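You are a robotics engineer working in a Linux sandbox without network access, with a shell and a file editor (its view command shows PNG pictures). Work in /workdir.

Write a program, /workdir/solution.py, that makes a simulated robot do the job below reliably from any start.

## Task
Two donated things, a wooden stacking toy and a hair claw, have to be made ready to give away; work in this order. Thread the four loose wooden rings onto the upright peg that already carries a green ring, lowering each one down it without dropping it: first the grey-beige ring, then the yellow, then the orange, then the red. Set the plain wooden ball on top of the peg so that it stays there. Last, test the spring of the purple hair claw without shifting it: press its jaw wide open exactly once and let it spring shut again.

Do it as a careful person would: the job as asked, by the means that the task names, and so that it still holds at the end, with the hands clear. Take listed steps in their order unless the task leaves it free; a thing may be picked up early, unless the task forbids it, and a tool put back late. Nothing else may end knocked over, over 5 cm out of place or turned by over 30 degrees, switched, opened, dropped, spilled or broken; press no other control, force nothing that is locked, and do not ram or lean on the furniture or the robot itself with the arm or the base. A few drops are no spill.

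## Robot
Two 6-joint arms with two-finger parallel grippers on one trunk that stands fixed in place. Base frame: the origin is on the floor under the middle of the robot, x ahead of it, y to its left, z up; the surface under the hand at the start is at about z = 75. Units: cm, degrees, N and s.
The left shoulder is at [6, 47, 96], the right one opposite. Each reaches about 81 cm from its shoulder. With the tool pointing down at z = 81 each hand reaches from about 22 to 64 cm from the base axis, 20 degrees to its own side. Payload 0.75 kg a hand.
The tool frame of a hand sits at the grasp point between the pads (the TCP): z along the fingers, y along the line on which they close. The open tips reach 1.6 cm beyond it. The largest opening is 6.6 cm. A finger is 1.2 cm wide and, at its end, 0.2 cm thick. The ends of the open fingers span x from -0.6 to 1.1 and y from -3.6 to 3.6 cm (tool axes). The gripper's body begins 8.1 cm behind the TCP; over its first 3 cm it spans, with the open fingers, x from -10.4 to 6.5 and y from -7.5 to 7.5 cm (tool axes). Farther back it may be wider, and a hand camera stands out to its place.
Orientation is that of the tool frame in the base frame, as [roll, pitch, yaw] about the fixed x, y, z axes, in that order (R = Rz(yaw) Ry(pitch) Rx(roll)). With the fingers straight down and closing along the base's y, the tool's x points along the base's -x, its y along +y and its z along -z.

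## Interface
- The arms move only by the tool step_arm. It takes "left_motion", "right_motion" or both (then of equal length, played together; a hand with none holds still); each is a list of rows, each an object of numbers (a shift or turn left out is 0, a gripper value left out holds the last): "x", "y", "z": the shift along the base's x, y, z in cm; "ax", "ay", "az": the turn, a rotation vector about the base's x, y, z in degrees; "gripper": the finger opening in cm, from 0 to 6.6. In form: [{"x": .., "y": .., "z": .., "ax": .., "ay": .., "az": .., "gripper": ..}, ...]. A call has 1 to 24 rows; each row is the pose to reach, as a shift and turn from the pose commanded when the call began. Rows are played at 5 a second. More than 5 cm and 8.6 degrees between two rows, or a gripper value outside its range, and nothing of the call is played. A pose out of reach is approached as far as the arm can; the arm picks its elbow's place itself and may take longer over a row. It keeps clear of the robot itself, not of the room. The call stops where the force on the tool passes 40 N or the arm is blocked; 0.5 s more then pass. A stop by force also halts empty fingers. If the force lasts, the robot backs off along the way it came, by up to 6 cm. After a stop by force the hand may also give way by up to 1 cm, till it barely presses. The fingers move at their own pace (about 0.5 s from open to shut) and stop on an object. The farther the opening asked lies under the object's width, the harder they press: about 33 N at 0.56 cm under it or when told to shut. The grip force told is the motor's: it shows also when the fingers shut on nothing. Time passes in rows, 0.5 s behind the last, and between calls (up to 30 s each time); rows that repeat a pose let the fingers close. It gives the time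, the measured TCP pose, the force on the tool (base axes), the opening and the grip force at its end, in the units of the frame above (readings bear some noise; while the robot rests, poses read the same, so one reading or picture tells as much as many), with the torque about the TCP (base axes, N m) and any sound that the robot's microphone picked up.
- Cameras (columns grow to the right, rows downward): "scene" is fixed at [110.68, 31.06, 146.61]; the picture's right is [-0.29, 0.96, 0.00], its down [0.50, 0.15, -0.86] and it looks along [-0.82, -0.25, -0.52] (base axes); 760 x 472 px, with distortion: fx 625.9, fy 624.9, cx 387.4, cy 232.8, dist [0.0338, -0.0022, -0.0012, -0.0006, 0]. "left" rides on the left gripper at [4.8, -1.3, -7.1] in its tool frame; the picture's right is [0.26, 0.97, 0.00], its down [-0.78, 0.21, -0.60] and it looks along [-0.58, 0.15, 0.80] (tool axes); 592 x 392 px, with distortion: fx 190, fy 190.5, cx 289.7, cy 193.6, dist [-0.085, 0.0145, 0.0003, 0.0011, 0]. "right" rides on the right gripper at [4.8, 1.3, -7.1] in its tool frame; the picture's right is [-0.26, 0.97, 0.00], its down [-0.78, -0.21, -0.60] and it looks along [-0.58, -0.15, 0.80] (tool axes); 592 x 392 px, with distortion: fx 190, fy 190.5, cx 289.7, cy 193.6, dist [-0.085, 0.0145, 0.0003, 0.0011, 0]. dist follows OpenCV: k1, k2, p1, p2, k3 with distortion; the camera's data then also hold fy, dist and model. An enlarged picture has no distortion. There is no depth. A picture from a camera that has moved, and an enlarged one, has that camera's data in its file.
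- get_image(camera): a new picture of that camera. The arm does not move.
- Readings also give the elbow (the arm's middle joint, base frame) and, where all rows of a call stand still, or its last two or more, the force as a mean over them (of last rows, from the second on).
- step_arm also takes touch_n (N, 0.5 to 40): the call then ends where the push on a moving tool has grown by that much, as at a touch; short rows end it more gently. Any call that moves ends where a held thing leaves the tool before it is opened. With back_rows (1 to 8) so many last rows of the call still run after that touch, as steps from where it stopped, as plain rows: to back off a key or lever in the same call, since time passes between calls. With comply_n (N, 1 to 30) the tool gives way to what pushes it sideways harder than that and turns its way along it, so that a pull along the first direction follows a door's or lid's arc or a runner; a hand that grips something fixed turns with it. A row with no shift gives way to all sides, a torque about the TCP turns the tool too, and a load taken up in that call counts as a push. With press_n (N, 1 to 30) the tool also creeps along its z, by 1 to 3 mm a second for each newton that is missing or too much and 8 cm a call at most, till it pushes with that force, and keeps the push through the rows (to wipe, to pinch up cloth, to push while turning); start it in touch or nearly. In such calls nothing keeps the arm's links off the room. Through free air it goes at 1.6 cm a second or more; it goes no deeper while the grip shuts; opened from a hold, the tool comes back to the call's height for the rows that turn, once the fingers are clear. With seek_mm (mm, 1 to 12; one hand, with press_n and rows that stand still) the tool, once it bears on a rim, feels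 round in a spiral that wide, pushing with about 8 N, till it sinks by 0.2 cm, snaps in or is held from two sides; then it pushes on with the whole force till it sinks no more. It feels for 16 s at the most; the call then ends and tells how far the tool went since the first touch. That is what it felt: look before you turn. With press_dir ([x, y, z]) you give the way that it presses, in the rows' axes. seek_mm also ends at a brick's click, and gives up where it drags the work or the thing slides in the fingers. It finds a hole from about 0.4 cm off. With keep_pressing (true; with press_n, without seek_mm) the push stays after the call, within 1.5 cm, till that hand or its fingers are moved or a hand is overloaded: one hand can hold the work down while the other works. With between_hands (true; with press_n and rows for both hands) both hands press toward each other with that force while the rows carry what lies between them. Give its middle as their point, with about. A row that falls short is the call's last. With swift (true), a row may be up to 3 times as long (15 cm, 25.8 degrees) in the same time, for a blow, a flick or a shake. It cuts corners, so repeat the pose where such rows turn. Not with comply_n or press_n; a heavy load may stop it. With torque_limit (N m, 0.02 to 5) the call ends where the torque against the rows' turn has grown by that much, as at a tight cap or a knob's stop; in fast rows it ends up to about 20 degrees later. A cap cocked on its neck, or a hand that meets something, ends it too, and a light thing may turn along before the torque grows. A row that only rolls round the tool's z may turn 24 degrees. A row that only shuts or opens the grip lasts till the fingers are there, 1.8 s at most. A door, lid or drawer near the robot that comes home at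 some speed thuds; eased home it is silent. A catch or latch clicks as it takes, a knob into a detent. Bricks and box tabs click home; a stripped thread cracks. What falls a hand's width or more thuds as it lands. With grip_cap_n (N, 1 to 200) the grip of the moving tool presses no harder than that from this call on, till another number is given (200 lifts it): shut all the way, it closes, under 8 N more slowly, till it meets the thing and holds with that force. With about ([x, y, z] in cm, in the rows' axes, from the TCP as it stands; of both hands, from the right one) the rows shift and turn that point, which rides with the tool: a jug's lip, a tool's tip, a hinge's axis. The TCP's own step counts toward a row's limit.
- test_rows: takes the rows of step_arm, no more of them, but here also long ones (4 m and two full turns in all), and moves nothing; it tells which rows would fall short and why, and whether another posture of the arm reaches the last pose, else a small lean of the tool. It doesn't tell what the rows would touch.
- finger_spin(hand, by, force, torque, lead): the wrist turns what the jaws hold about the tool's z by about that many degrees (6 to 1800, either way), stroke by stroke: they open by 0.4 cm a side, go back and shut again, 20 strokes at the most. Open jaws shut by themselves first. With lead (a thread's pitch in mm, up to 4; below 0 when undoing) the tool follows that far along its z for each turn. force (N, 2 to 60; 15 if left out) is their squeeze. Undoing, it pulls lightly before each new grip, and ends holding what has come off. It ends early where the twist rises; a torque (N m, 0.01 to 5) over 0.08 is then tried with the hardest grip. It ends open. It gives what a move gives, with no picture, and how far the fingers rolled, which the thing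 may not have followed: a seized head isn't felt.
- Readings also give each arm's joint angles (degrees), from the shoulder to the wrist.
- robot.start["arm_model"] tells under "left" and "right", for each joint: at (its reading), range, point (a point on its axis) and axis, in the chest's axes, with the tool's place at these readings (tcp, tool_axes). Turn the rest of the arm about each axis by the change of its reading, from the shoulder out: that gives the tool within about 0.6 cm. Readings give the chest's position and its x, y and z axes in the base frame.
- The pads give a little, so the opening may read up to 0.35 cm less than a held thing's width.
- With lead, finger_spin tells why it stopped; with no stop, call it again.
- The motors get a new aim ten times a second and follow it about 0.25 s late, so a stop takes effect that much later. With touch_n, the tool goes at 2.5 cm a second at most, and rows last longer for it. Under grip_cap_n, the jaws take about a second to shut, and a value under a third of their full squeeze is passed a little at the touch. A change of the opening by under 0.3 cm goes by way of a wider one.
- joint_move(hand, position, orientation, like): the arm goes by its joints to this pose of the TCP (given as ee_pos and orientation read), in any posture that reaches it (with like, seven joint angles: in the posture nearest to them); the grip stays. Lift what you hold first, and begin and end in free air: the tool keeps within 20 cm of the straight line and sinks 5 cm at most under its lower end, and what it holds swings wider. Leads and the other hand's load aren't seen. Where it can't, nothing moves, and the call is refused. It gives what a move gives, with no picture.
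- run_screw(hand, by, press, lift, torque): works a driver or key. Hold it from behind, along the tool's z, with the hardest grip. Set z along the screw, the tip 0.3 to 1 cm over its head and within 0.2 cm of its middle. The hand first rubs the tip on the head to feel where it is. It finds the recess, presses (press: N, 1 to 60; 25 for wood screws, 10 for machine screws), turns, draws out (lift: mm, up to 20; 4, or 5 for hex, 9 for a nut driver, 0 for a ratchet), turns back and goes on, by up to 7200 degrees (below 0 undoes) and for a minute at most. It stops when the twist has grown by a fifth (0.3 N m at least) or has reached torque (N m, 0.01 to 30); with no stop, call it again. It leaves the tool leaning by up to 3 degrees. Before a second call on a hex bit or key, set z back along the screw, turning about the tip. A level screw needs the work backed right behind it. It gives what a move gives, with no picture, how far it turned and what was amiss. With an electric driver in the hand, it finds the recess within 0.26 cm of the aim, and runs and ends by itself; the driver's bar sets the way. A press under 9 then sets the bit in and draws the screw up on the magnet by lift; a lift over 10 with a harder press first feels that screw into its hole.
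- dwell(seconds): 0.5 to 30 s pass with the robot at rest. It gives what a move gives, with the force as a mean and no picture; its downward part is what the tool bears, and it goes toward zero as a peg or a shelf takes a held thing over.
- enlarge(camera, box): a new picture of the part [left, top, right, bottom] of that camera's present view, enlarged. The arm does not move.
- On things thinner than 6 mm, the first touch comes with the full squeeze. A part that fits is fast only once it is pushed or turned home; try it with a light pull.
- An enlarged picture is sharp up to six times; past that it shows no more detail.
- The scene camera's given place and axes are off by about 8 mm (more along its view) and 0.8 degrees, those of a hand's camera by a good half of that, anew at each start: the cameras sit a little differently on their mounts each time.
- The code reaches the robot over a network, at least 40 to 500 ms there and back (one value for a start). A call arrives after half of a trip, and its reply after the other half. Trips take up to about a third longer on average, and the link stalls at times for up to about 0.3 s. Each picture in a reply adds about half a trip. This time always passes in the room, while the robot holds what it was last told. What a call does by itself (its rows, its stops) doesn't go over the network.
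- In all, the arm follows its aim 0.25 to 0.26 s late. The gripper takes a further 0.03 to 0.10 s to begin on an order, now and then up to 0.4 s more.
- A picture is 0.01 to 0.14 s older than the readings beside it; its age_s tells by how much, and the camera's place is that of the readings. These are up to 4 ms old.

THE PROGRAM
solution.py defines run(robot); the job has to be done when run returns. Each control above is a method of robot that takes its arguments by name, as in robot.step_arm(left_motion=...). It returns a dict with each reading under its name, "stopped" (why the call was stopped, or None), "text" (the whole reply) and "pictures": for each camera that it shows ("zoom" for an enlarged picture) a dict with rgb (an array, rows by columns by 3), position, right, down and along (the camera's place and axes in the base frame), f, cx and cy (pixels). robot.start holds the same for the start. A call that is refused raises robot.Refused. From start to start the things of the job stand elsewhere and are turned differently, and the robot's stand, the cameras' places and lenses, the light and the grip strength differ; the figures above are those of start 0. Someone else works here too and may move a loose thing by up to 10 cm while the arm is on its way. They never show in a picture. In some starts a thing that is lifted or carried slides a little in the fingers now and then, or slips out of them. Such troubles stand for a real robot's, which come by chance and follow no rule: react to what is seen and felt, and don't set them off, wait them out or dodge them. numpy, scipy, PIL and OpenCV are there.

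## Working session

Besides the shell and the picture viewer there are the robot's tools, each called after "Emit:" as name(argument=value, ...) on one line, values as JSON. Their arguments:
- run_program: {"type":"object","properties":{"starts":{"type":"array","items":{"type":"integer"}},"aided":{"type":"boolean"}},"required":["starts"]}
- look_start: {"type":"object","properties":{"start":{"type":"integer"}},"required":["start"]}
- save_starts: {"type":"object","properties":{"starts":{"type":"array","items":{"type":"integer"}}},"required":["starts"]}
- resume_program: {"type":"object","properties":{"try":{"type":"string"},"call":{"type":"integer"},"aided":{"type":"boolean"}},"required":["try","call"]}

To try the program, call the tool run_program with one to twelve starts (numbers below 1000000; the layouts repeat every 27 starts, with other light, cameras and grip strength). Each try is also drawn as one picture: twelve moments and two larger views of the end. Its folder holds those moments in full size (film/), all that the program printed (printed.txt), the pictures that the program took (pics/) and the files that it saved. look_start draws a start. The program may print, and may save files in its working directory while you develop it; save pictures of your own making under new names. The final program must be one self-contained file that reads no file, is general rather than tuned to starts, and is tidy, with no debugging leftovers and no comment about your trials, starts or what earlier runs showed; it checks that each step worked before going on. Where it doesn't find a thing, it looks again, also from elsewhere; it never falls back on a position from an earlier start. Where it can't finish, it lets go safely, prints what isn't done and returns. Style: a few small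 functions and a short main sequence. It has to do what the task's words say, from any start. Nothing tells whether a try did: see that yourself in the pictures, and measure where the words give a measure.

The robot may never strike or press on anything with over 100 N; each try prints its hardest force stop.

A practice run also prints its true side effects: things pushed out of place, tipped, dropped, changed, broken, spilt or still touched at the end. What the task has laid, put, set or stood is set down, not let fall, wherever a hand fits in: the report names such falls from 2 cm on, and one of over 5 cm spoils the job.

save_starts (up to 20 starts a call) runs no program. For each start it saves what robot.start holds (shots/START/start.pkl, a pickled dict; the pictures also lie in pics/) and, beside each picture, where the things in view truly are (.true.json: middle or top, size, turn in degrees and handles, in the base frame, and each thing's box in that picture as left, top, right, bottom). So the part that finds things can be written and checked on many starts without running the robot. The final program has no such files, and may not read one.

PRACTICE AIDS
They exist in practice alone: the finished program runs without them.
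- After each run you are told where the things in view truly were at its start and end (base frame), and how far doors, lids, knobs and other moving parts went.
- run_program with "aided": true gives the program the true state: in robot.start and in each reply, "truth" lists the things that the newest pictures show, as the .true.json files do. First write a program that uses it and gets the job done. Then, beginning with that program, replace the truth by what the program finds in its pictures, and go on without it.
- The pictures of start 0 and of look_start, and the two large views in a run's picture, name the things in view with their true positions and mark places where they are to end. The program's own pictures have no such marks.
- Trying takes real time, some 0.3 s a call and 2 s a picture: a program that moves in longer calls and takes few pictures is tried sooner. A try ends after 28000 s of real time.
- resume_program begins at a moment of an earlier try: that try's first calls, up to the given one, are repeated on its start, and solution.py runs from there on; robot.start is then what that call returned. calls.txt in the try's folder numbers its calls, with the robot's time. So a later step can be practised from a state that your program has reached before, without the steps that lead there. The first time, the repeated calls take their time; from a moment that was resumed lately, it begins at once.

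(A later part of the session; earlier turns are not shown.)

Emit:
run_program(starts=[1024,1025,1026,1027,1028,1029,1030,1031,1032,1033,1034,1035])

```text
start 1024: the program ran to its end; ended at 412 s after 260 calls; force stops 0; side effects: none; picture: runs/046_start1024/film.png
truly, at the start (base frame, cm): stacking ring middle [54.7, -17.9, 75.9], turned -137.0 degrees; stacking peg middle [35.1, -23.3, 81.3], turned 79.0 degrees; stacking ring middle [37.0, -13.0, 75.9], turned -90.0 degrees; stacking ring middle [24.9, -32.4, 75.9], turned 10.0 degrees; stacking ring middle [22.5, -22.3, 75.9], turned -102.0 degrees; wooden ball middle [57.3, -8.0, 77.2], turned 31.0 degrees; hair claw jaw middle [30.8, 0.0, 76.7], turned to -0.0 degrees (shut 0.0, open 60.0); gift box lid middle [49.9, 27.0, 83.9], turned -88.0 degrees; packing card middle [42.0, 59.0, 75.0], turned -90.0 degrees; ink pad middle [54.0, 55.0, 75.8], turned -90.0 degrees; rubber stamp middle [52.0, 65.0, 78.9], turned -90.0 degrees; gift box middle [49.9, 27.0, 79.8], turned -88.0 degrees; kitchen scale tare button middle [63.4, 51.5, 76.9], slid to -0.0 (shut 0.0, open 0.2); stacking ring middle [35.1, -23.3, 77.7], turned 79.0 degrees; kitchen scale middle [72.0, 57.0, 75.9], turned -90.0 degrees
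truly, at the end (base frame, cm): stacking ring middle [35.1, -23.2, 79.6], turned -152.0 degrees; stacking peg middle [35.1, -23.3, 81.3], turned 79.0 degrees; stacking ring middle [35.0, -23.2, 81.4], turned 41.0 degrees; stacking ring middle [35.0, -23.2, 83.3], turned -81.0 degrees; stacking ring middle [34.9, -23.3, 85.1], turned 144.0 degrees; wooden ball middle [35.1, -23.2, 88.3], turned 34.0 degrees; hair claw jaw middle [30.8, 0.2, 76.7], turned to -0.0 degrees (shut 0.0, open 60.0); hair claw middle [28.3, 0.2, 77.2], turned -90.0 degrees; stacking ring middle [35.1, -23.3, 77.7], turned 79.0 degrees; gift box lid middle [49.9, 27.0, 83.9], turned -88.0 degrees; packing card middle [42.0, 59.0, 75.0], turned -90.0 degrees; ink pad middle [54.0, 55.0, 75.8], turned -90.0 degrees; gift box middle [49.9, 27.0, 79.8], turned -88.0 degrees; rubber stamp middle [52.0, 65.0, 78.9], turned -90.0 degrees; kitchen scale tare button middle [63.4, 51.5, 76.9], slid to -0.0 (shut 0.0, open 0.2); song book middle [51.1, -33.0, 75.6], turned -102.0 degrees
truly, parts that move: hair claw jaw turns from 0 (shut) to 60 (open) degrees: -0 at the start, -0 to 60 on the way, -0 at the end; kitchen scale tare button slides from 0 (shut) to 2 (open) mm: -0 at the start, -0 to -0 on the way, -0 at the end; rear wheels turns from 0 (shut) to 360 (open) degrees: -0 at the start, -0 to -0 on the way, -0 at the end; front wheels turns from 0 (shut) to 360 (open) degrees: -0 at the start, -0 to -0 on the way, -0 at the end
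Trying again: the yellow ring is not where it was.

start 1025: the program ran to its end; ended at 387 s after 220 calls; force stops 0; side effects: none; picture: runs/046_start1025/film.png
truly, at the start (base frame, cm): stacking ring middle [59.2, -16.1, 75.9], turned -85.0 degrees; stacking peg middle [39.0, -23.0, 81.3], turned -90.0 degrees; stacking ring middle [41.3, -13.1, 75.9], turned 85.0 degrees; stacking ring middle [36.6, -32.8, 75.9], turned 149.0 degrees; stacking ring middle [30.3, -24.6, 75.9], turned -132.0 degrees; wooden ball middle [52.1, -6.6, 77.2], turned 165.0 degrees; hair claw jaw middle [35.8, 0.0, 76.7], turned to -0.0 degrees (shut 0.0, open 60.0); hair claw middle [33.4, 0.0, 77.2], turned -90.0 degrees; stacking ring middle [39.0, -23.0, 77.7], turned -90.0 degrees; gift box lid middle [54.9, 27.0, 83.9], turned -88.0 degrees
truly, at the end (base frame, cm): stacking ring middle [38.7, -23.2, 79.6], turned -90.0 degrees; stacking peg middle [38.9, -23.1, 81.3], turned -90.0 degrees; stacking ring middle [38.8, -23.2, 81.4], turned 177.0 degrees; stacking ring middle [38.7, -23.1, 83.3], turned 90.0 degrees; stacking ring middle [38.8, -23.1, 85.1], turned -70.0 degrees; wooden ball middle [38.9, -23.1, 88.3], turned 159.0 degrees; hair claw jaw middle [35.9, 0.2, 76.7], turned to -0.0 degrees (shut 0.0, open 60.0); hair claw middle [33.5, 0.3, 77.2], turned -91.0 degrees; stacking ring middle [38.9, -23.1, 77.7], turned -90.0 degrees; gift box lid middle [54.9, 27.0, 83.9], turned -88.0 degrees; packing card middle [47.0, 59.0, 75.0], turned -90.0 degrees; gift box middle [54.9, 27.0, 79.8], turned -88.0 degrees; rubber stamp middle [57.0, 65.0, 78.9], turned -90.0 degrees; song book middle [56.1, -33.0, 75.6], turned -102.0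 degrees
truly, parts that move: hair claw jaw turns from 0 (shut) to 60 (open) degrees: -0 at the start, -0 to 60 on the way, -0 at the end; rear wheels turns from 0 (shut) to 360 (open) degrees: -0 at the start, -0 to -0 on the way, -0 at the end; front wheels turns from 0 (shut) to 360 (open) degrees: -0 at the start, -0 to -0 on the way, -0 at the end

start 1026: the program ran to its end; ended at 373 s after 212 calls; force stops 0; side effects: none; picture: runs/046_start1026/film.png
truly, at the start (base frame, cm): stacking ring middle [53.7, -21.6, 75.9], turned -84.0 degrees; stacking peg middle [39.0, -28.0, 81.3], turned -90.0 degrees; stacking ring middle [43.4, -19.8, 75.9], turned -9.0 degrees; stacking ring middle [39.0, -39.1, 75.9], turned 85.0 degrees; stacking ring middle [29.3, -25.8, 75.9], turned -129.0 degrees; wooden ball middle [50.8, -2.4, 77.2], turned -67.0 degrees; hair claw jaw middle [35.8, -5.0, 76.7], turned to -0.0 degrees (shut 0.0, open 60.0); stacking ring middle [39.0, -28.0, 77.7], turned -90.0 degrees; packing card middle [47.0, 54.0, 75.0], turned -90.0 degrees; gift box lid middle [54.9, 22.0, 83.9], turned -88.0 degrees; ink pad middle [59.0, 50.0, 75.8], turned -90.0 degrees; rubber stamp middle [57.0, 60.0, 78.9], turned -90.0 degrees; song book middle [56.1, -38.0, 75.6], turned -102.0 degrees; gift box middle [54.9, 22.0, 79.8], turned -88.0 degrees; kitchen scale tare button middle [68.4, 46.5, 76.9], slid to -0.0 (shut 0.0, open 0.2); nail polish bottle cap middle [53.1, -61.7, 79.5], turned -90.0 degrees
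truly, at the end (base frame, cm): stacking ring middle [39.3, -27.9, 79.6], turned -63.0 degrees; stacking peg middle [39.1, -27.9, 81.3], turned -90.0 degrees; stacking ring middle [39.3, -27.9, 81.4], turned 106.0 degrees; stacking ring middle [39.3, -27.9, 83.3], turned 32.0 degrees; stacking ring middle [39.2, -28.0, 85.1], turned -51.0 degrees; wooden ball middle [39.3, -27.9, 88.3], turned -87.0 degrees; hair claw jaw middle [35.9, -4.8, 76.7], turned to -0.0 degrees (shut 0.0, open 60.0); hair claw middle [33.5, -4.8, 77.2], turned -90.0 degrees; stacking ring middle [39.1, -27.9, 77.7], turned -90.0 degrees; packing card middle [47.0, 54.0, 75.0], turned -90.0 degrees; gift box lid middle [54.9, 22.0, 83.9], turned -88.0 degrees; ink pad middle [59.0, 50.0, 75.8], turned -90.0 degrees; gift box middle [54.9, 22.0, 79.8], turned -88.0 degrees; rubber stamp middle [57.0, 60.0, 78.9], turned -90.0 degrees; kitchen scale tare button middle [68.4, 46.5, 76.9], slid to -0.0 (shut 0.0, open 0.2); song book middle [56.1, -38.0, 75.6], turned -102.0 degrees
truly, parts that move: hair claw jaw turns from 0 (shut) to 60 (open) degrees: -0 at the start, -0 to 60 on the way, -0 at the end; kitchen scale tare button slides from 0 (shut) to 2 (open) mm: -0 at the start, -0 to -0 on the way, -0 at the end; rear wheels turns from 0 (shut) to 360 (open) degrees: -0 at the start, -0 to -0 on the way, -0 at the end; front wheels turns from 0 (shut) to 360 (open) degrees: -0 at the start, -0 to -0 on the way, -0 at the end

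start 1027: the program ran to its end; ended at 402 s after 294 calls; force stops 0; side effects: none; picture: runs/046_start1027/film.png
truly, at the start (base frame, cm): stacking ring middle [58.2, -15.8, 75.9], turned -144.0 degrees; stacking peg middle [34.0, -23.0, 81.3], turned -90.0 degrees; stacking ring middle [37.0, -13.0, 75.9], turned -90.0 degrees; stacking ring middle [27.7, -32.1, 75.9], turned 46.0 degrees; stacking ring middle [24.3, -22.6, 75.9], turned 22.0 degrees; wooden ball middle [52.3, -2.1, 77.2], turned 76.0 degrees; hair claw jaw middle [30.8, 0.0, 76.7], turned to -0.0 degrees (shut 0.0, open 60.0); hair claw middle [28.4, 0.0, 77.2], turned -90.0 degrees; nail polish bottle cap middle [48.1, -56.7, 79.5], turned -90.0 degrees; nail polish bottle cap middle [52.3, -55.5, 79.5], turned -90.0 degrees; song book middle [51.1, -33.0, 75.6], turned -102.0 degrees; nail polish bottle cap middle [50.8, -58.2, 79.5], turned -90.0 degrees; stacking ring middle [34.0, -23.0, 77.7], turned -90.0 degrees; nail polish bottle cap middle [47.5, -59.7, 79.5], turned -90.0 degrees; nail polish bottle cap middle [45.1, -61.8, 79.5], turned -90.0 degrees; nail polish bottle middle [48.1, -56.7, 78.6], turned -90.0 degrees
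truly, at the end (base frame, cm): stacking ring middle [33.8, -23.2, 79.6], turned -145.0 degrees; stacking peg middle [34.0, -23.1, 81.3], turned -91.0 degrees; stacking ring middle [33.8, -23.2, 81.4], turned -101.0 degrees; stacking ring middle [33.8, -23.2, 83.3], turned -29.0 degrees; stacking ring middle [33.9, -23.2, 85.1], turned -82.0 degrees; wooden ball middle [33.9, -23.1, 88.3], turned 73.0 degrees; hair claw jaw middle [30.8, 0.0, 76.7], turned to -0.0 degrees (shut 0.0, open 60.0); hair claw middle [28.4, 0.0, 77.2], turned -90.0 degrees; stacking ring middle [33.9, -23.1, 77.7], turned -91.0 degrees; gift box lid middle [49.9, 27.0, 83.9], turned -88.0 degrees; packing card middle [42.0, 59.0, 75.0], turned -90.0 degrees; ink pad middle [54.0, 55.0, 75.8], turned -90.0 degrees; gift box middle [49.9, 27.0, 79.8], turned -88.0 degrees; rubber stamp middle [52.0, 65.0, 78.9], turned -90.0 degrees; song book middle [51.1, -33.0, 75.6], turned -102.0 degrees
truly, parts that move: hair claw jaw turns from 0 (shut) to 60 (open) degrees: -0 at the start, -0 to 60 on the way, -0 at the end; rear wheels turns from 0 (shut) to 360 (open) degrees: -0 at the start, -0 to -0 on the way, -0 at the end; front wheels turns from 0 (shut) to 360 (open) degrees: -0 at the start, -0 to -0 on the way, -0 at the end

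start 1028: the program ran to its end; ended at 411 s after 221 calls; force stops 0; side effects: none; picture: runs/046_start1028/film.png
truly, at the start (base frame, cm): stacking ring middle [52.7, -18.2, 75.9], turned -160.0 degrees; stacking peg middle [39.0, -23.0, 81.3], turned -90.0 degrees; stacking ring middle [42.0, -13.0, 75.9], turned -90.0 degrees; stacking ring middle [38.0, -32.8, 75.9], turned 19.0 degrees; stacking ring middle [30.2, -22.2, 75.9], turned 24.0 degrees; wooden ball middle [49.2, 4.4, 77.2], turned 150.0 degrees; hair claw jaw middle [35.8, 0.0, 76.7], turned to -0.0 degrees (shut 0.0, open 60.0); gift box lid middle [54.9, 27.0, 83.9], turned -88.0 degrees; nail polish bottle cap middle [53.1, -56.7, 79.5], turned -90.0 degrees; nail polish bottle cap middle [52.5, -59.7, 79.5], turned -90.0 degrees; nail polish bottle cap middle [50.1, -61.8, 79.5], turned -90.0 degrees; nail polish bottle cap middle [47.7, -63.9, 79.5], turned -90.0 degrees; nail polish bottle cap middle [57.3, -55.5, 79.5], turned -90.0 degrees; nail polish bottle cap middle [55.8, -58.2, 79.5], turned -90.0 degrees; packing card middle [47.0, 59.0, 75.0], turned -90.0 degrees; stacking ring middle [39.0, -23.0, 77.7], turned -90.0 degrees
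truly, at the end (base frame, cm): stacking ring middle [38.8, -22.9, 79.6], turned -172.0 degrees; stacking peg middle [38.9, -23.0, 81.3], turned -90.0 degrees; stacking ring middle [38.9, -22.8, 81.4], turned -102.0 degrees; stacking ring middle [38.8, -22.9, 83.3], turned -39.0 degrees; stacking ring middle [38.8, -22.9, 85.1], turned 94.0 degrees; wooden ball middle [38.9, -23.1, 88.3], turned 130.0 degrees; hair claw jaw middle [36.0, 0.1, 76.7], turned to -0.0 degrees (shut 0.0, open 60.0); hair claw middle [33.5, 0.1, 77.2], turned -90.0 degrees; stacking ring middle [38.9, -23.0, 77.7], turned -90.0 degrees; gift box lid middle [54.9, 27.0, 83.9], turned -88.0 degrees; packing card middle [47.0, 59.0, 75.0], turned -90.0 degrees; gift box middle [54.9, 27.0, 79.8], turned -88.0 degrees; ink pad middle [59.0, 55.0, 75.8], turned -90.0 degrees; rubber stamp middle [57.0, 65.0, 78.9], turned -90.0 degrees; kitchen scale tare button middle [68.4, 51.5, 76.9], slid to -0.0 (shut 0.0, open 0.2); song book middle [56.1, -33.0, 75.6], turned -102.0 degrees
truly, parts that move: hair claw jaw turns from 0 (shut) to 60 (open) degrees: -0 at the start, -0 to 60 on the way, -0 at the end; rear wheels turns from 0 (shut) to 360 (open) degrees: -0 at the start, -0 to -0 on the way, -0 at the end; front wheels turns from 0 (shut) to 360 (open) degrees: -0 at the start, -0 to -0 on the way, -0 at the end; kitchen scale tare button slides from 0 (shut) to 2 (open) mm: -0 at the start, -0 to -0 on the way, -0 at the end
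Trying again: the grey-beige ring is not where it was.

start 1029: the program ran to its end; ended at 383 s after 221 calls; force stops 0; side effects: none; picture: runs/046_start1029/film.png
truly, at the start (base frame, cm): stacking ring middle [59.1, -22.6, 75.9], turned -118.0 degrees; stacking peg middle [44.0, -28.0, 81.3], turned -90.0 degrees; stacking ring middle [45.9, -19.2, 75.9], turned -103.0 degrees; stacking ring middle [39.6, -38.0, 75.9], turned -126.0 degrees; stacking ring middle [34.3, -29.5, 75.9], turned 87.0 degrees; wooden ball middle [57.9, -0.5, 77.2], turned 164.0 degrees; hair claw jaw middle [40.8, -5.0, 76.7], turned to -0.0 degrees (shut 0.0, open 60.0); packing card middle [52.0, 54.0, 75.0], turned -90.0 degrees; ink pad middle [64.0, 50.0, 75.8], turned -90.0 degrees; rubber stamp middle [62.0, 60.0, 78.9], turned -90.0 degrees; gift box lid middle [59.9, 22.0, 83.9], turned -88.0 degrees; gift box middle [59.9, 22.0, 79.8], turned -88.0 degrees; stacking ring middle [44.0, -28.0, 77.7], turned -90.0 degrees; kitchen scale tare button middle [73.4, 46.5, 76.9], slid to -0.0 (shut 0.0, open 0.2)
truly, at the end (base frame, cm): stacking ring middle [44.1, -28.0, 79.6], turned -118.0 degrees; stacking peg middle [44.0, -28.0, 81.3], turned -90.0 degrees; stacking ring middle [44.1, -28.1, 81.4], turned -12.0 degrees; stacking ring middle [44.1, -28.1, 83.3], turned 176.0 degrees; stacking ring middle [44.0, -27.9, 85.1], turned 151.0 degrees; wooden ball middle [44.1, -28.0, 88.3], turned 130.0 degrees; hair claw jaw middle [41.2, -5.0, 76.7], turned to -0.0 degrees (shut 0.0, open 60.0); hair claw middle [38.7, -5.0, 77.2], turned -90.0 degrees; stacking ring middle [44.0, -28.0, 77.7], turned -90.0 degrees; gift box lid middle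 [59.9, 22.0, 83.9], turned -88.0 degrees; packing card middle [52.0, 54.0, 75.0], turned -90.0 degrees; gift box middle [59.9, 22.0, 79.8], turned -88.0 degrees; ink pad middle [64.0, 50.0, 75.8], turned -90.0 degrees; rubber stamp middle [62.0, 60.0, 78.9], turned -90.0 degrees; song book middle [61.1, -38.0, 75.6], turned -102.0 degrees
truly, parts that move: hair claw jaw turns from 0 (shut) to 60 (open) degrees: -0 at the start, -0 to 60 on the way, -0 at the end; kitchen scale tare button slides from 0 (shut) to 2 (open) mm: -0 at the start, -0 to -0 on the way, -0 at the end; rear wheels turns from 0 (shut) to 360 (open) degrees: -0 at the start, -0 to -0 on the way, -0 at the end; front wheels turns from 0 (shut) to 360 (open) degrees: -0 at the start, -0 to -0 on the way, -0 at the end

start 1030: the program ran to its end; ended at 433 s after 223 calls; force stops 0; side effects: none; picture: runs/046_start1030/film.png
truly, at the start (base frame, cm): stacking ring middle [50.4, -15.5, 75.9], turned -153.0 degrees; stacking peg middle [38.5, -22.2, 81.3], turned 140.0 degrees; stacking ring middle [40.7, -11.5, 75.9], turned -120.0 degrees; stacking ring middle [39.1, -32.4, 75.9], turned 96.0 degrees; stacking ring middle [28.3, -19.9, 75.9], turned -91.0 degrees; wooden ball middle [59.2, -17.6, 77.2], turned 94.0 degrees; hair claw jaw middle [35.8, 0.0, 76.7], turned to -0.0 degrees (shut 0.0, open 60.0); gift box lid middle [54.9, 27.0, 83.9], turned -88.0 degrees; packing card middle [47.0, 59.0, 75.0], turned -90.0 degrees; stacking ring middle [38.5, -22.2, 77.7], turned 140.0 degrees; ink pad middle [59.0, 55.0, 75.8], turned -90.0 degrees; nail polish bottle cap middle [53.1, -56.7, 79.5], turned -90.0 degrees; nail polish bottle cap middle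 [50.1, -61.8, 79.5], turned -90.0 degrees; nail polish bottle cap middle [52.5, -59.7, 79.5], turned -90.0 degrees; nail polish bottle cap middle [47.7, -63.9, 79.5], turned -90.0 degrees; gift box middle [54.9, 27.0, 79.8], turned -88.0 degrees
truly, at the end (base frame, cm): stacking ring middle [38.4, -22.1, 79.6], turned -120.0 degrees; stacking peg middle [38.5, -22.2, 81.3], turned 140.0 degrees; stacking ring middle [38.5, -22.3, 81.4], turned -128.0 degrees; stacking ring middle [38.6, -22.2, 83.3], turned 39.0 degrees; stacking ring middle [38.4, -22.2, 85.1], turned -34.0 degrees; wooden ball middle [38.5, -22.2, 88.3], turned 105.0 degrees; hair claw jaw middle [36.0, 0.1, 76.7], turned to -0.0 degrees (shut 0.0, open 60.0); hair claw middle [33.5, 0.1, 77.2], turned -89.0 degrees; stacking ring middle [38.5, -22.2, 77.7], turned 140.0 degrees; gift box lid middle [54.9, 27.0, 83.9], turned -88.0 degrees; packing card middle [47.0, 59.0, 75.0], turned -90.0 degrees; ink pad middle [59.0, 55.0, 75.8], turned -90.0 degrees; gift box middle [54.9, 27.0, 79.8], turned -88.0 degrees; rubber stamp middle [57.0, 65.0, 78.9], turned -90.0 degrees; kitchen scale tare button middle [68.4, 51.5, 76.9], slid to -0.0 (shut 0.0, open 0.2); song book middle [56.1, -33.0, 75.6], turned -102.0 degrees
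truly, parts that move: hair claw jaw turns from 0 (shut) to 60 (open) degrees: -0 at the start, -0 to 60 on the way, -0 at the end; kitchen scale tare button slides from 0 (shut) to 2 (open) mm: -0 at the start, -0 to -0 on the way, -0 at the end; rear wheels turns from 0 (shut) to 360 (open) degrees: -0 at the start, -0 to -0 on the way, -0 at the end; front wheels turns from 0 (shut) to 360 (open) degrees: -0 at the start, -0 to -0 on the way, -0 at the end

start 1031: the program ran to its end; ended at 401 s after 223 calls; force stops 0; side effects: none; picture: runs/046_start1031/film.png
truly, at the start (base frame, cm): stacking ring middle [51.2, -21.7, 75.9], turned 96.0 degrees; stacking peg middle [39.8, -26.6, 81.3], turned -175.0 degrees; stacking ring middle [42.0, -18.0, 75.9], turned -90.0 degrees; stacking ring middle [35.5, -36.5, 75.9], turned -63.0 degrees; stacking ring middle [30.5, -27.7, 75.9], turned 126.0 degrees; wooden ball middle [55.4, -3.7, 77.2], turned 147.0 degrees; hair claw jaw middle [35.8, -5.0, 76.7], turned to -0.0 degrees (shut 0.0, open 60.0); hair claw middle [33.4, -5.0, 77.2], turned -90.0 degrees; gift box lid middle [54.9, 22.0, 83.9], turned -88.0 degrees; stacking ring middle [39.8, -26.6, 77.7], turned -175.0 degrees; gift box middle [54.9, 22.0, 79.8], turned -88.0 degrees
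truly, at the end (base frame, cm): stacking ring middle [39.7, -26.7, 79.6], turned 129.0 degrees; stacking peg middle [39.8, -26.6, 81.3], turned -176.0 degrees; stacking ring middle [39.7, -26.6, 81.4], turned 12.0 degrees; stacking ring middle [39.7, -26.5, 83.3], turned -146.0 degrees; stacking ring middle [39.7, -26.6, 85.1], turned -171.0 degrees; wooden ball middle [39.7, -26.7, 88.3], turned 137.0 degrees; hair claw jaw middle [35.9, -4.8, 76.7], turned to -0.0 degrees (shut 0.0, open 60.0); hair claw middle [33.5, -4.8, 77.2], turned -90.0 degrees; stacking ring middle [39.8, -26.6, 77.7], turned -176.0 degrees; packing card middle [47.0, 54.0, 75.0], turned -90.0 degrees; gift box lid middle [54.9, 22.0, 83.9], turned -88.0 degrees; ink pad middle [59.0, 50.0, 75.8], turned -90.0 degrees; rubber stamp middle [57.0, 60.0, 78.9], turned -90.0 degrees; gift box middle [54.9, 22.0, 79.8], turned -88.0 degrees; song book middle [56.1, -38.0, 75.6], turned -102.0 degrees
truly, parts that move: hair claw jaw turns from 0 (shut) to 60 (open) degrees: -0 at the start, -0 to 60 on the way, -0 at the end; rear wheels turns from 0 (shut) to 360 (open) degrees: -0 at the start, -0 to -0 on the way, -0 at the end; front wheels turns from 0 (shut) to 360 (open) degrees: -0 at the start, -0 to -0 on the way, -0 at the end

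start 1032: the program ran to its end; ended at 451 s after 225 calls; force stops 0; side effects: none; picture: runs/046_start1032/film.png
truly, at the start (base frame, cm): stacking ring middle [60.0, -14.6, 75.9], turned 13.0 degrees; stacking peg middle [38.0, -22.2, 81.3], turned 126.0 degrees; stacking ring middle [42.0, -13.0, 75.9], turned -90.0 degrees; stacking ring middle [36.3, -32.0, 75.9], turned 4.0 degrees; stacking ring middle [26.9, -22.1, 75.9], turned -111.0 degrees; wooden ball middle [44.6, 1.8, 77.2], turned -128.0 degrees; hair claw jaw middle [35.8, 0.0, 76.7], turned to -0.0 degrees (shut 0.0, open 60.0); gift box lid middle [54.9, 27.0, 83.9], turned -88.0 degrees; stacking ring middle [38.0, -22.2, 77.7], turned 126.0 degrees; packing card middle [47.0, 59.0, 75.0], turned -90.0 degrees; nail polish bottle cap middle [53.1, -56.7, 79.5], turned -90.0 degrees; nail polish bottle cap middle [57.3, -55.5, 79.5], turned -90.0 degrees; ink pad middle [59.0, 55.0, 75.8], turned -90.0 degrees; song book middle [56.1, -33.0, 75.6], turned -102.0 degrees; nail polish bottle cap middle [55.8, -58.2, 79.5], turned -90.0 degrees; nail polish bottle cap middle [47.7, -63.9, 79.5], turned -90.0 degrees
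truly, at the end (base frame, cm): stacking ring middle [38.2, -22.3, 79.6], turned 28.0 degrees; stacking peg middle [38.1, -22.2, 81.3], turned 126.0 degrees; stacking ring middle [38.3, -22.2, 81.4], turned -85.0 degrees; stacking ring middle [38.2, -22.3, 83.3], turned -66.0 degrees; stacking ring middle [38.2, -22.3, 85.1], turned -41.0 degrees; wooden ball middle [38.1, -22.2, 88.3], turned -141.0 degrees; hair claw jaw middle [36.0, 0.1, 76.7], turned to -0.0 degrees (shut 0.0, open 60.0); hair claw middle [33.6, 0.1, 77.2], turned -90.0 degrees; stacking ring middle [38.1, -22.2, 77.7], turned 126.0 degrees; gift box lid middle [54.9, 27.0, 83.9], turned -88.0 degrees; packing card middle [47.0, 59.0, 75.0], turned -90.0 degrees; gift box middle [54.9, 27.0, 79.8], turned -88.0 degrees; ink pad middle [59.0, 55.0, 75.8], turned -90.0 degrees; rubber stamp middle [57.0, 65.0, 78.9], turned -90.0 degrees; kitchen scale tare button middle [68.4, 51.5, 76.9], slid to -0.0 (shut 0.0, open 0.2); song book middle [56.1, -33.0, 75.6], turned -102.0 degrees
truly, parts that move: hair claw jaw turns from 0 (shut) to 60 (open) degrees: -0 at the start, -0 to 60 on the way, -0 at the end; kitchen scale tare button slides from 0 (shut) to 2 (open) mm: -0 at the start, -0 to -0 on the way, -0 at the end; rear wheels turns from 0 (shut) to 360 (open) degrees: -0 at the start, -0 to -0 on the way, -0 at the end; front wheels turns from 0 (shut) to 360 (open) degrees: -0 at the start, -0 to -0 on the way, -0 at the end

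start 1033: the program ran to its end; ended at 482 s after 244 calls; force stops 0; side effects: none; picture: runs/046_start1033/film.png
truly, at the start (base frame, cm): stacking ring middle [50.8, -15.9, 75.9], turned 6.0 degrees; stacking peg middle [36.4, -23.7, 81.3], turned -145.0 degrees; stacking ring middle [38.5, -10.5, 75.9], turned -88.0 degrees; stacking ring middle [34.6, -34.4, 75.9], turned -120.0 degrees; stacking ring middle [23.8, -20.4, 75.9], turned 154.0 degrees; wooden ball middle [38.5, -2.6, 77.2], turned -60.0 degrees; hair claw jaw middle [30.8, 0.0, 76.7], turned to -0.0 degrees (shut 0.0, open 60.0); gift box lid middle [49.9, 27.0, 83.9], turned -88.0 degrees; nail polish bottle cap middle [48.1, -56.7, 79.5], turned -90.0 degrees; nail polish bottle cap middle [47.5, -59.7, 79.5], turned -90.0 degrees; nail polish bottle cap middle [45.1, -61.8, 79.5], turned -90.0 degrees; nail polish bottle cap middle [42.7, -63.9, 79.5], turned -90.0 degrees; packing card middle [42.0, 59.0, 75.0], turned -90.0 degrees; nail polish bottle cap middle [52.3, -55.5, 79.5], turned -90.0 degrees; nail polish bottle cap middle [50.8, -58.2, 79.5], turned -90.0 degrees; ink pad middle [54.0, 55.0, 75.8], turned -90.0 degrees
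truly, at the end (base frame, cm): stacking ring middle [36.2, -23.7, 79.6], turned 32.0 degrees; stacking peg middle [36.3, -23.7, 81.3], turned -145.0 degrees; stacking ring middle [36.3, -23.7, 81.4], turned -119.0 degrees; stacking ring middle [36.3, -23.7, 83.3], turned 177.0 degrees; stacking ring middle [36.2, -23.7, 85.1], turned 26.0 degrees; wooden ball middle [36.3, -23.7, 88.3], turned -43.0 degrees; hair claw jaw middle [30.7, 0.1, 76.7], turned to -0.0 degrees (shut 0.0, open 60.0); hair claw middle [28.2, 0.1, 77.2], turned -90.0 degrees; stacking ring middle [36.3, -23.7, 77.7], turned -145.0 degrees; gift box lid middle [49.9, 27.0, 83.9], turned -88.0 degrees; packing card middle [42.0, 59.0, 75.0], turned -90.0 degrees; ink pad middle [54.0, 55.0, 75.8], turned -90.0 degrees; gift box middle [49.9, 27.0, 79.8], turned -88.0 degrees; rubber stamp middle [52.0, 65.0, 78.9], turned -90.0 degrees; kitchen scale tare button middle [63.4, 51.5, 76.9], slid to -0.0 (shut 0.0, open 0.2); song book middle [51.1, -33.0, 75.6], turned -102.0 degrees
truly, parts that move: hair claw jaw turns from 0 (shut) to 60 (open) degrees: -0 at the start, -0 to 60 on the way, -0 at the end; kitchen scale tare button slides from 0 (shut) to 2 (open) mm: -0 at the start, -0 to -0 on the way, -0 at the end; rear wheels turns from 0 (shut) to 360 (open) degrees: -0 at the start, -0 to -0 on the way, -0 at the end; front wheels turns from 0 (shut) to 360 (open) degrees: -0 at the start, -0 to -0 on the way, -0 at the end
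Trying again: the red ring is not where it was.
Trying again: the hand is held back.

start 1034: the program ran to its end; ended at 399 s after 291 calls; force stops 0; side effects: none; picture: runs/046_start1034/film.png
truly, at the start (base frame, cm): stacking ring middle [49.9, -15.9, 75.9], turned -171.0 degrees; stacking peg middle [34.4, -24.5, 81.3], turned 165.0 degrees; stacking ring middle [39.6, -10.9, 75.9], turned -28.0 degrees; stacking ring middle [37.1, -33.4, 75.9], turned -178.0 degrees; stacking ring middle [25.1, -20.8, 75.9], turned 15.0 degrees; wooden ball middle [47.9, 3.8, 77.2], turned 20.0 degrees; hair claw jaw middle [30.8, 0.0, 76.7], turned to -0.0 degrees (shut 0.0, open 60.0); hair claw middle [28.4, 0.0, 77.2], turned -90.0 degrees; stacking ring middle [34.4, -24.5, 77.7], turned 165.0 degrees; gift box lid middle [49.9, 27.0, 83.9], turned -88.0 degrees; gift box middle [49.9, 27.0, 79.8], turned -88.0 degrees
truly, at the end (base frame, cm): stacking ring middle [34.2, -24.5, 79.6], turned -140.0 degrees; stacking peg middle [34.4, -24.5, 81.3], turned 165.0 degrees; stacking ring middle [34.2, -24.6, 81.4], turned -106.0 degrees; stacking ring middle [34.2, -24.6, 83.3], turned 127.0 degrees; stacking ring middle [34.2, -24.5, 85.1], turned -71.0 degrees; wooden ball middle [34.2, -24.6, 88.3], turned 8.0 degrees; hair claw jaw middle [30.7, 0.0, 76.7], turned to -0.0 degrees (shut 0.0, open 60.0); hair claw middle [28.2, 0.0, 77.2], turned -90.0 degrees; stacking ring middle [34.4, -24.5, 77.7], turned 165.0 degrees; gift box lid middle [49.9, 27.0, 83.9], turned -88.0 degrees; packing card middle [42.0, 59.0, 75.0], turned -90.0 degrees; gift box middle [49.9, 27.0, 79.8], turned -88.0 degrees; rubber stamp middle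 [52.0, 65.0, 78.9], turned -90.0 degrees; song book middle [51.1, -33.0, 75.6], turned -102.0 degrees
truly, parts that move: hair claw jaw turns from 0 (shut) to 60 (open) degrees: -0 at the start, -0 to 60 on the way, -0 at the end; rear wheels turns from 0 (shut) to 360 (open) degrees: -0 at the start, -0 to -0 on the way, -0 at the end; front wheels turns from 0 (shut) to 360 (open) degrees: -0 at the start, -0 to -0 on the way, -0 at the end

start 1035: the program ran to its end; ended at 404 s after 236 calls; force stops 0; side effects: none; picture: runs/046_start1035/film.png
truly, at the start (base frame, cm): stacking ring middle [60.2, -18.1, 75.9], turned -148.0 degrees; stacking peg middle [39.0, -24.8, 81.3], turned -40.0 degrees; stacking ring middle [42.0, -13.0, 75.9], turned -90.0 degrees; stacking ring middle [37.1, -36.3, 75.9], turned 164.0 degrees; stacking ring middle [28.7, -26.9, 75.9], turned 171.0 degrees; wooden ball middle [54.6, -5.3, 77.2], turned 89.0 degrees; hair claw jaw middle [35.8, 0.0, 76.7], turned to -0.0 degrees (shut 0.0, open 60.0); hair claw middle [33.4, 0.0, 77.2], turned -90.0 degrees; stacking ring middle [39.0, -24.8, 77.7], turned -40.0 degrees; nail polish bottle cap middle [57.3, -55.5, 79.5], turned -90.0 degrees; nail polish bottle cap middle [50.1, -61.8, 79.5], turned -90.0 degrees; nail polish bottle cap middle [47.7, -63.9, 79.5], turned -90.0 degrees; song book middle [56.1, -33.0, 75.6], turned -102.0 degrees; nail polish bottle middle [53.1, -56.7, 78.6], turned -90.0 degrees; nail polish bottle middle [57.3, -55.5, 78.6], turned -90.0 degrees; nail polish bottle middle [52.5, -59.7, 78.6], turned -90.0 degrees
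truly, at the end (base frame, cm): stacking ring middle [38.8, -24.9, 79.6], turned -114.0 degrees; stacking peg middle [39.0, -24.8, 81.3], turned -40.0 degrees; stacking ring middle [38.8, -24.9, 81.4], turned -6.0 degrees; stacking ring middle [38.8, -24.9, 83.3], turned 89.0 degrees; stacking ring middle [38.9, -24.9, 85.1], turned -127.0 degrees; wooden ball middle [38.9, -24.8, 88.3], turned 94.0 degrees; hair claw jaw middle [36.0, 0.1, 76.7], turned to -0.0 degrees (shut 0.0, open 60.0); hair claw middle [33.6, 0.1, 77.2], turned -89.0 degrees; stacking ring middle [39.0, -24.8, 77.7], turned -40.0 degrees; gift box lid middle [54.9, 27.0, 83.9], turned -88.0 degrees; packing card middle [47.0, 59.0, 75.0], turned -90.0 degrees; gift box middle [54.9, 27.0, 79.8], turned -88.0 degrees; ink pad middle [59.0, 55.0, 75.8], turned -90.0 degrees; rubber stamp middle [57.0, 65.0, 78.9], turned -90.0 degrees; kitchen scale tare button middle [68.4, 51.5, 76.9], slid to -0.0 (shut 0.0, open 0.2); song book middle [56.1, -33.0, 75.6], turned -102.0 degrees
truly, parts that move: hair claw jaw turns from 0 (shut) to 60 (open) degrees: -0 at the start, -0 to 60 on the way, -0 at the end; kitchen scale tare button slides from 0 (shut) to 2 (open) mm: -0 at the start, -0 to -0 on the way, -0 at the end; rear wheels turns from 0 (shut) to 360 (open) degrees: -0 at the start, -0 to -0 on the way, -0 at the end; front wheels turns from 0 (shut) to 360 (open) degrees: -0 at the start, -0 to -0 on the way, -0 at the end
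Trying again: the grey-beige ring is not where it was.
```

View /workdir/runs/046_start1033/film.png

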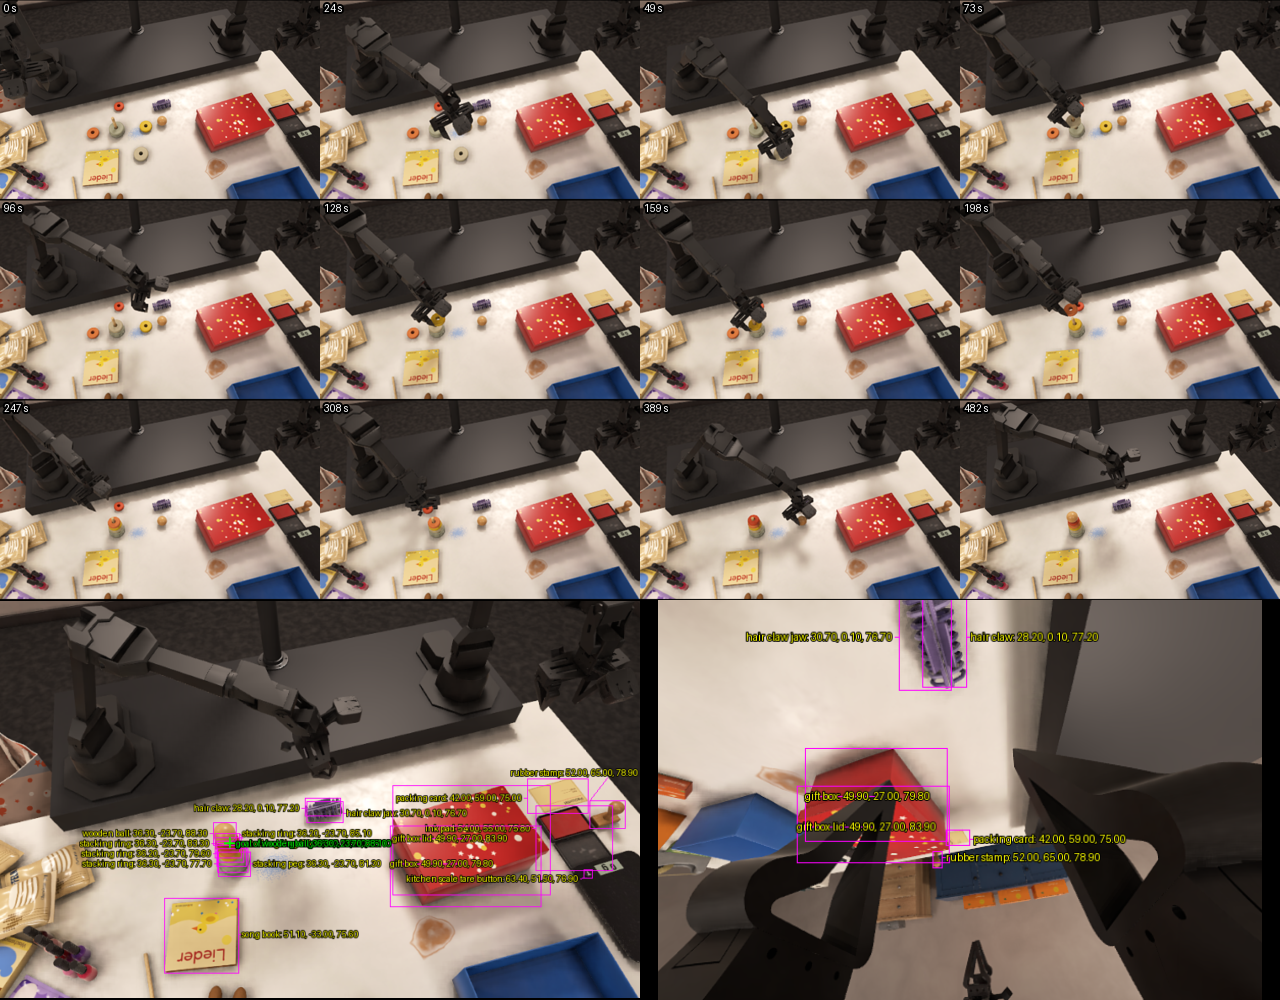

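```bash
cd /workdir && ls runs/046_start1033 && ls runs/046_start1033/pics | grep png | tr '\n' ' ' && cut -c1-170 runs/046_start1033/calls.txt | sed -n 105,250p; cat dev/cp.py
```

```text
calls.txt
film
film.png
pics
printed.txt
solution.py
000_left.png 000_right.png 000_scene.png 002_zoom.png 003_zoom.png 006_zoom.png 010_zoom.png 012_zoom.png 013_zoom.png 016_right.png 020_zoom.png 023_zoom.png 024_zoom.png 027_zoom.png 031_zoom.png 034_zoom.png 036_zoom.png 043_zoom.png 047_zoom.png 050_zoom.png 052_zoom.png 055_zoom.png 057_zoom.png 060_zoom.png 066_zoom.png 069_zoom.png 071_zoom.png 073_zoom.png 076_zoom.png 078_zoom.png 082_zoom.png 088_zoom.png 092_zoom.png 095_zoom.png 098_zoom.png 100_zoom.png 103_zoom.png 105_zoom.png 110_zoom.png 114_zoom.png 115_zoom.png 118_zoom.png 120_zoom.png 122_zoom.png 124_zoom.png 131_zoom.png 133_zoom.png 137_zoom.png 139_zoom.png 142_zoom.png 144_zoom.png 149_zoom.png 169_zoom.png 170_zoom.png 173_zoom.png 175_zoom.png 177_zoom.png 181_zoom.png 182_zoom.png 184_zoom.png 193_zoom.png 194_zoom.png 196_zoom.png 198_zoom.png 201_zoom.png 203_zoom.png 208_zoom.png 211_zoom.png 217_zoom.png 220_zoom.png 222_zoom.png 226_zoom.png 230_zoom.png 231_zoom.png 233_zoom.png 236_zoom.png 238_zoom.png 239_zoom.png 245_zoom.png 249_zoom.png 253_zoom.png 258_zoom.png 260_zoom.png 263_zoom.png 267_zoom.png 271_zoom.png 272_zoom.png 274_zoom.png 277_zoom.png 279_zoom.png 281_zoom.png 285_zoom.png 105 203.9 s step_arm
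106 204.3 s enlarge
107 208.3 s step_arm
108 210.2 s step_arm
109 210.6 s enlarge
110 215.8 s step_arm
111 216.2 s enlarge
112 221.5 s step_arm
113 221.9 s enlarge
114 228.2 s step_arm
115 228.7 s enlarge
116 234.7 s step_arm
117 238.2 s step_arm
118 239.5 s joint_move
119 239.8 s enlarge
120 245.8 s test_rows
121 246.2 s test_rows
122 246.6 s test_rows
123 247.0 s test_rows
124 247.5 s test_rows
125 247.9 s test_rows
126 248.3 s test_rows
127 248.8 s test_rows
128 249.2 s test_rows
129 249.6 s test_rows
130 250.1 s test_rows
131 250.5 s test_rows
132 251.0 s test_rows
133 251.4 s test_rows
134 251.8 s test_rows
135 252.2 s test_rows
136 252.6 s test_rows
137 255.1 s joint_move
138 255.5 s enlarge
139 256.9 s enlarge
140 260.4 s step_arm
141 260.9 s enlarge
142 263.5 s step_arm
143 264.0 s enlarge
144 269.1 s step_arm
145 269.5 s enlarge
146 272.0 s test_rows
147 275.8 s joint_move
148 276.4 s enlarge
149 278.0 s enlarge
150 281.7 s step_arm
151 282.0 s enlarge
152 284.0 s step_arm
153 285.2 s step_arm
154 289.1 s step_arm
155 290.5 s test_rows
156 290.9 s test_rows
157 291.4 s test_rows
158 295.5 s joint_move
159 296.0 s enlarge
160 297.6 s enlarge
161 301.4 s step_arm
162 301.9 s enlarge
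163 304.5 s step_arm
164 304.9 s enlarge
165 307.6 s step_arm
166 308.1 s enlarge
167 310.3 s step_arm
168 310.7 s enlarge
169 313.9 s step_arm
170 318.5 s step_arm
171 318.9 s test_rows
172 321.6 s joint_move
173 322.0 s enlarge
174 326.6 s step_arm
175 327.0 s enlarge
176 331.4 s step_arm
177 333.5 s step_arm
178 335.5 s step_arm
179 337.4 s step_arm
180 339.3 s step_arm
181 339.8 s enlarge
182 344.9 s step_arm
183 345.3 s enlarge
184 350.8 s step_arm
185 351.1 s enlarge
186 357.6 s step_arm
187 360.7 s step_arm
188 362.1 s joint_move
189 362.6 s enlarge
190 368.2 s test_rows
191 370.4 s joint_move
192 370.9 s enlarge
193 372.8 s enlarge
194 376.8 s step_arm
195 377.2 s enlarge
196 379.6 s step_arm
197 381.6 s step_arm
198 382.0 s enlarge
199 384.8 s step_arm
200 385.2 s enlarge
201 385.9 s enlarge
202 389.1 s step_arm
203 393.4 s step_arm
204 395.5 s joint_move
205 399.3 s joint_move
206 399.7 s enlarge
207 404.7 s joint_move
208 405.2 s test_rows
209 407.7 s joint_move
210 408.1 s enlarge
211 413.0 s step_arm
212 414.9 s step_arm
213 415.4 s enlarge
214 419.8 s step_arm
215 421.9 s step_arm
216 423.9 s step_arm
217 425.8 s step_arm
218 426.3 s enlarge
219 431.4 s step_arm
220 431.8 s enlarge
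221 436.1 s step_arm
222 436.5 s enlarge
223 440.9 s step_arm
224 443.6 s step_arm
225 444.8 s joint_move
226 445.3 s enlarge
227 451.2 s step_arm
228 451.6 s test_rows
229 453.6 s joint_move
230 454.0 s enlarge
231 455.6 s enlarge
232 459.0 s step_arm
233 459.4 s enlarge
234 461.9 s step_arm
235 462.4 s enlarge
236 465.1 s step_arm
237 465.6 s enlarge
238 468.1 s step_arm
239 468.5 s enlarge
240 471.0 s step_arm
241 472.8 s step_arm
242 476.8 s step_arm
243 477.2 s enlarge
244 481.5 s step_arm
import sys,glob,cv2,numpy as np
# usage: cp.py run "calls" cols width : montage of the pictures of those calls
run=sys.argv[1]; calls=[int(c) for c in sys.argv[2].split(',')]; cols=int(sys.argv[3]); w=int(sys.argv[4])
pc=[int(l.split()[0]) for l in open(run+'/calls.txt') if l.split()[-1] in('enlarge','get_image') and l.split()[0].isdigit()]
fs=[f for f in sorted(glob.glob(run+'/pics/*.png')) if not f.split('/')[-1].startswith('000')]
print(len(pc),len(fs)); fs=fs[-len(pc):]
ims=[]
for c in calls:
    im=cv2.imread(fs[pc.index(c)]); s=w/max(im.shape[:2]); im=cv2.resize(im,None,fx=s,fy=s,interpolation=cv2.INTER_AREA); t=np.zeros((w,w,3),np.uint8); t[:im.shape[0],:im.shape[1]]=im
    cv2.putText(t,f'c{c}',(4,20),0,.6,(0,0,255),2); ims.append(t); print(c,fs[pc.index(c)])
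while len(ims)%cols: ims.append(ims[0]*0)
cv2.imwrite('view/a.png',np.vstack([np.hstack(ims[i:i+cols]) for i in range(0,len(ims),cols)]))
```

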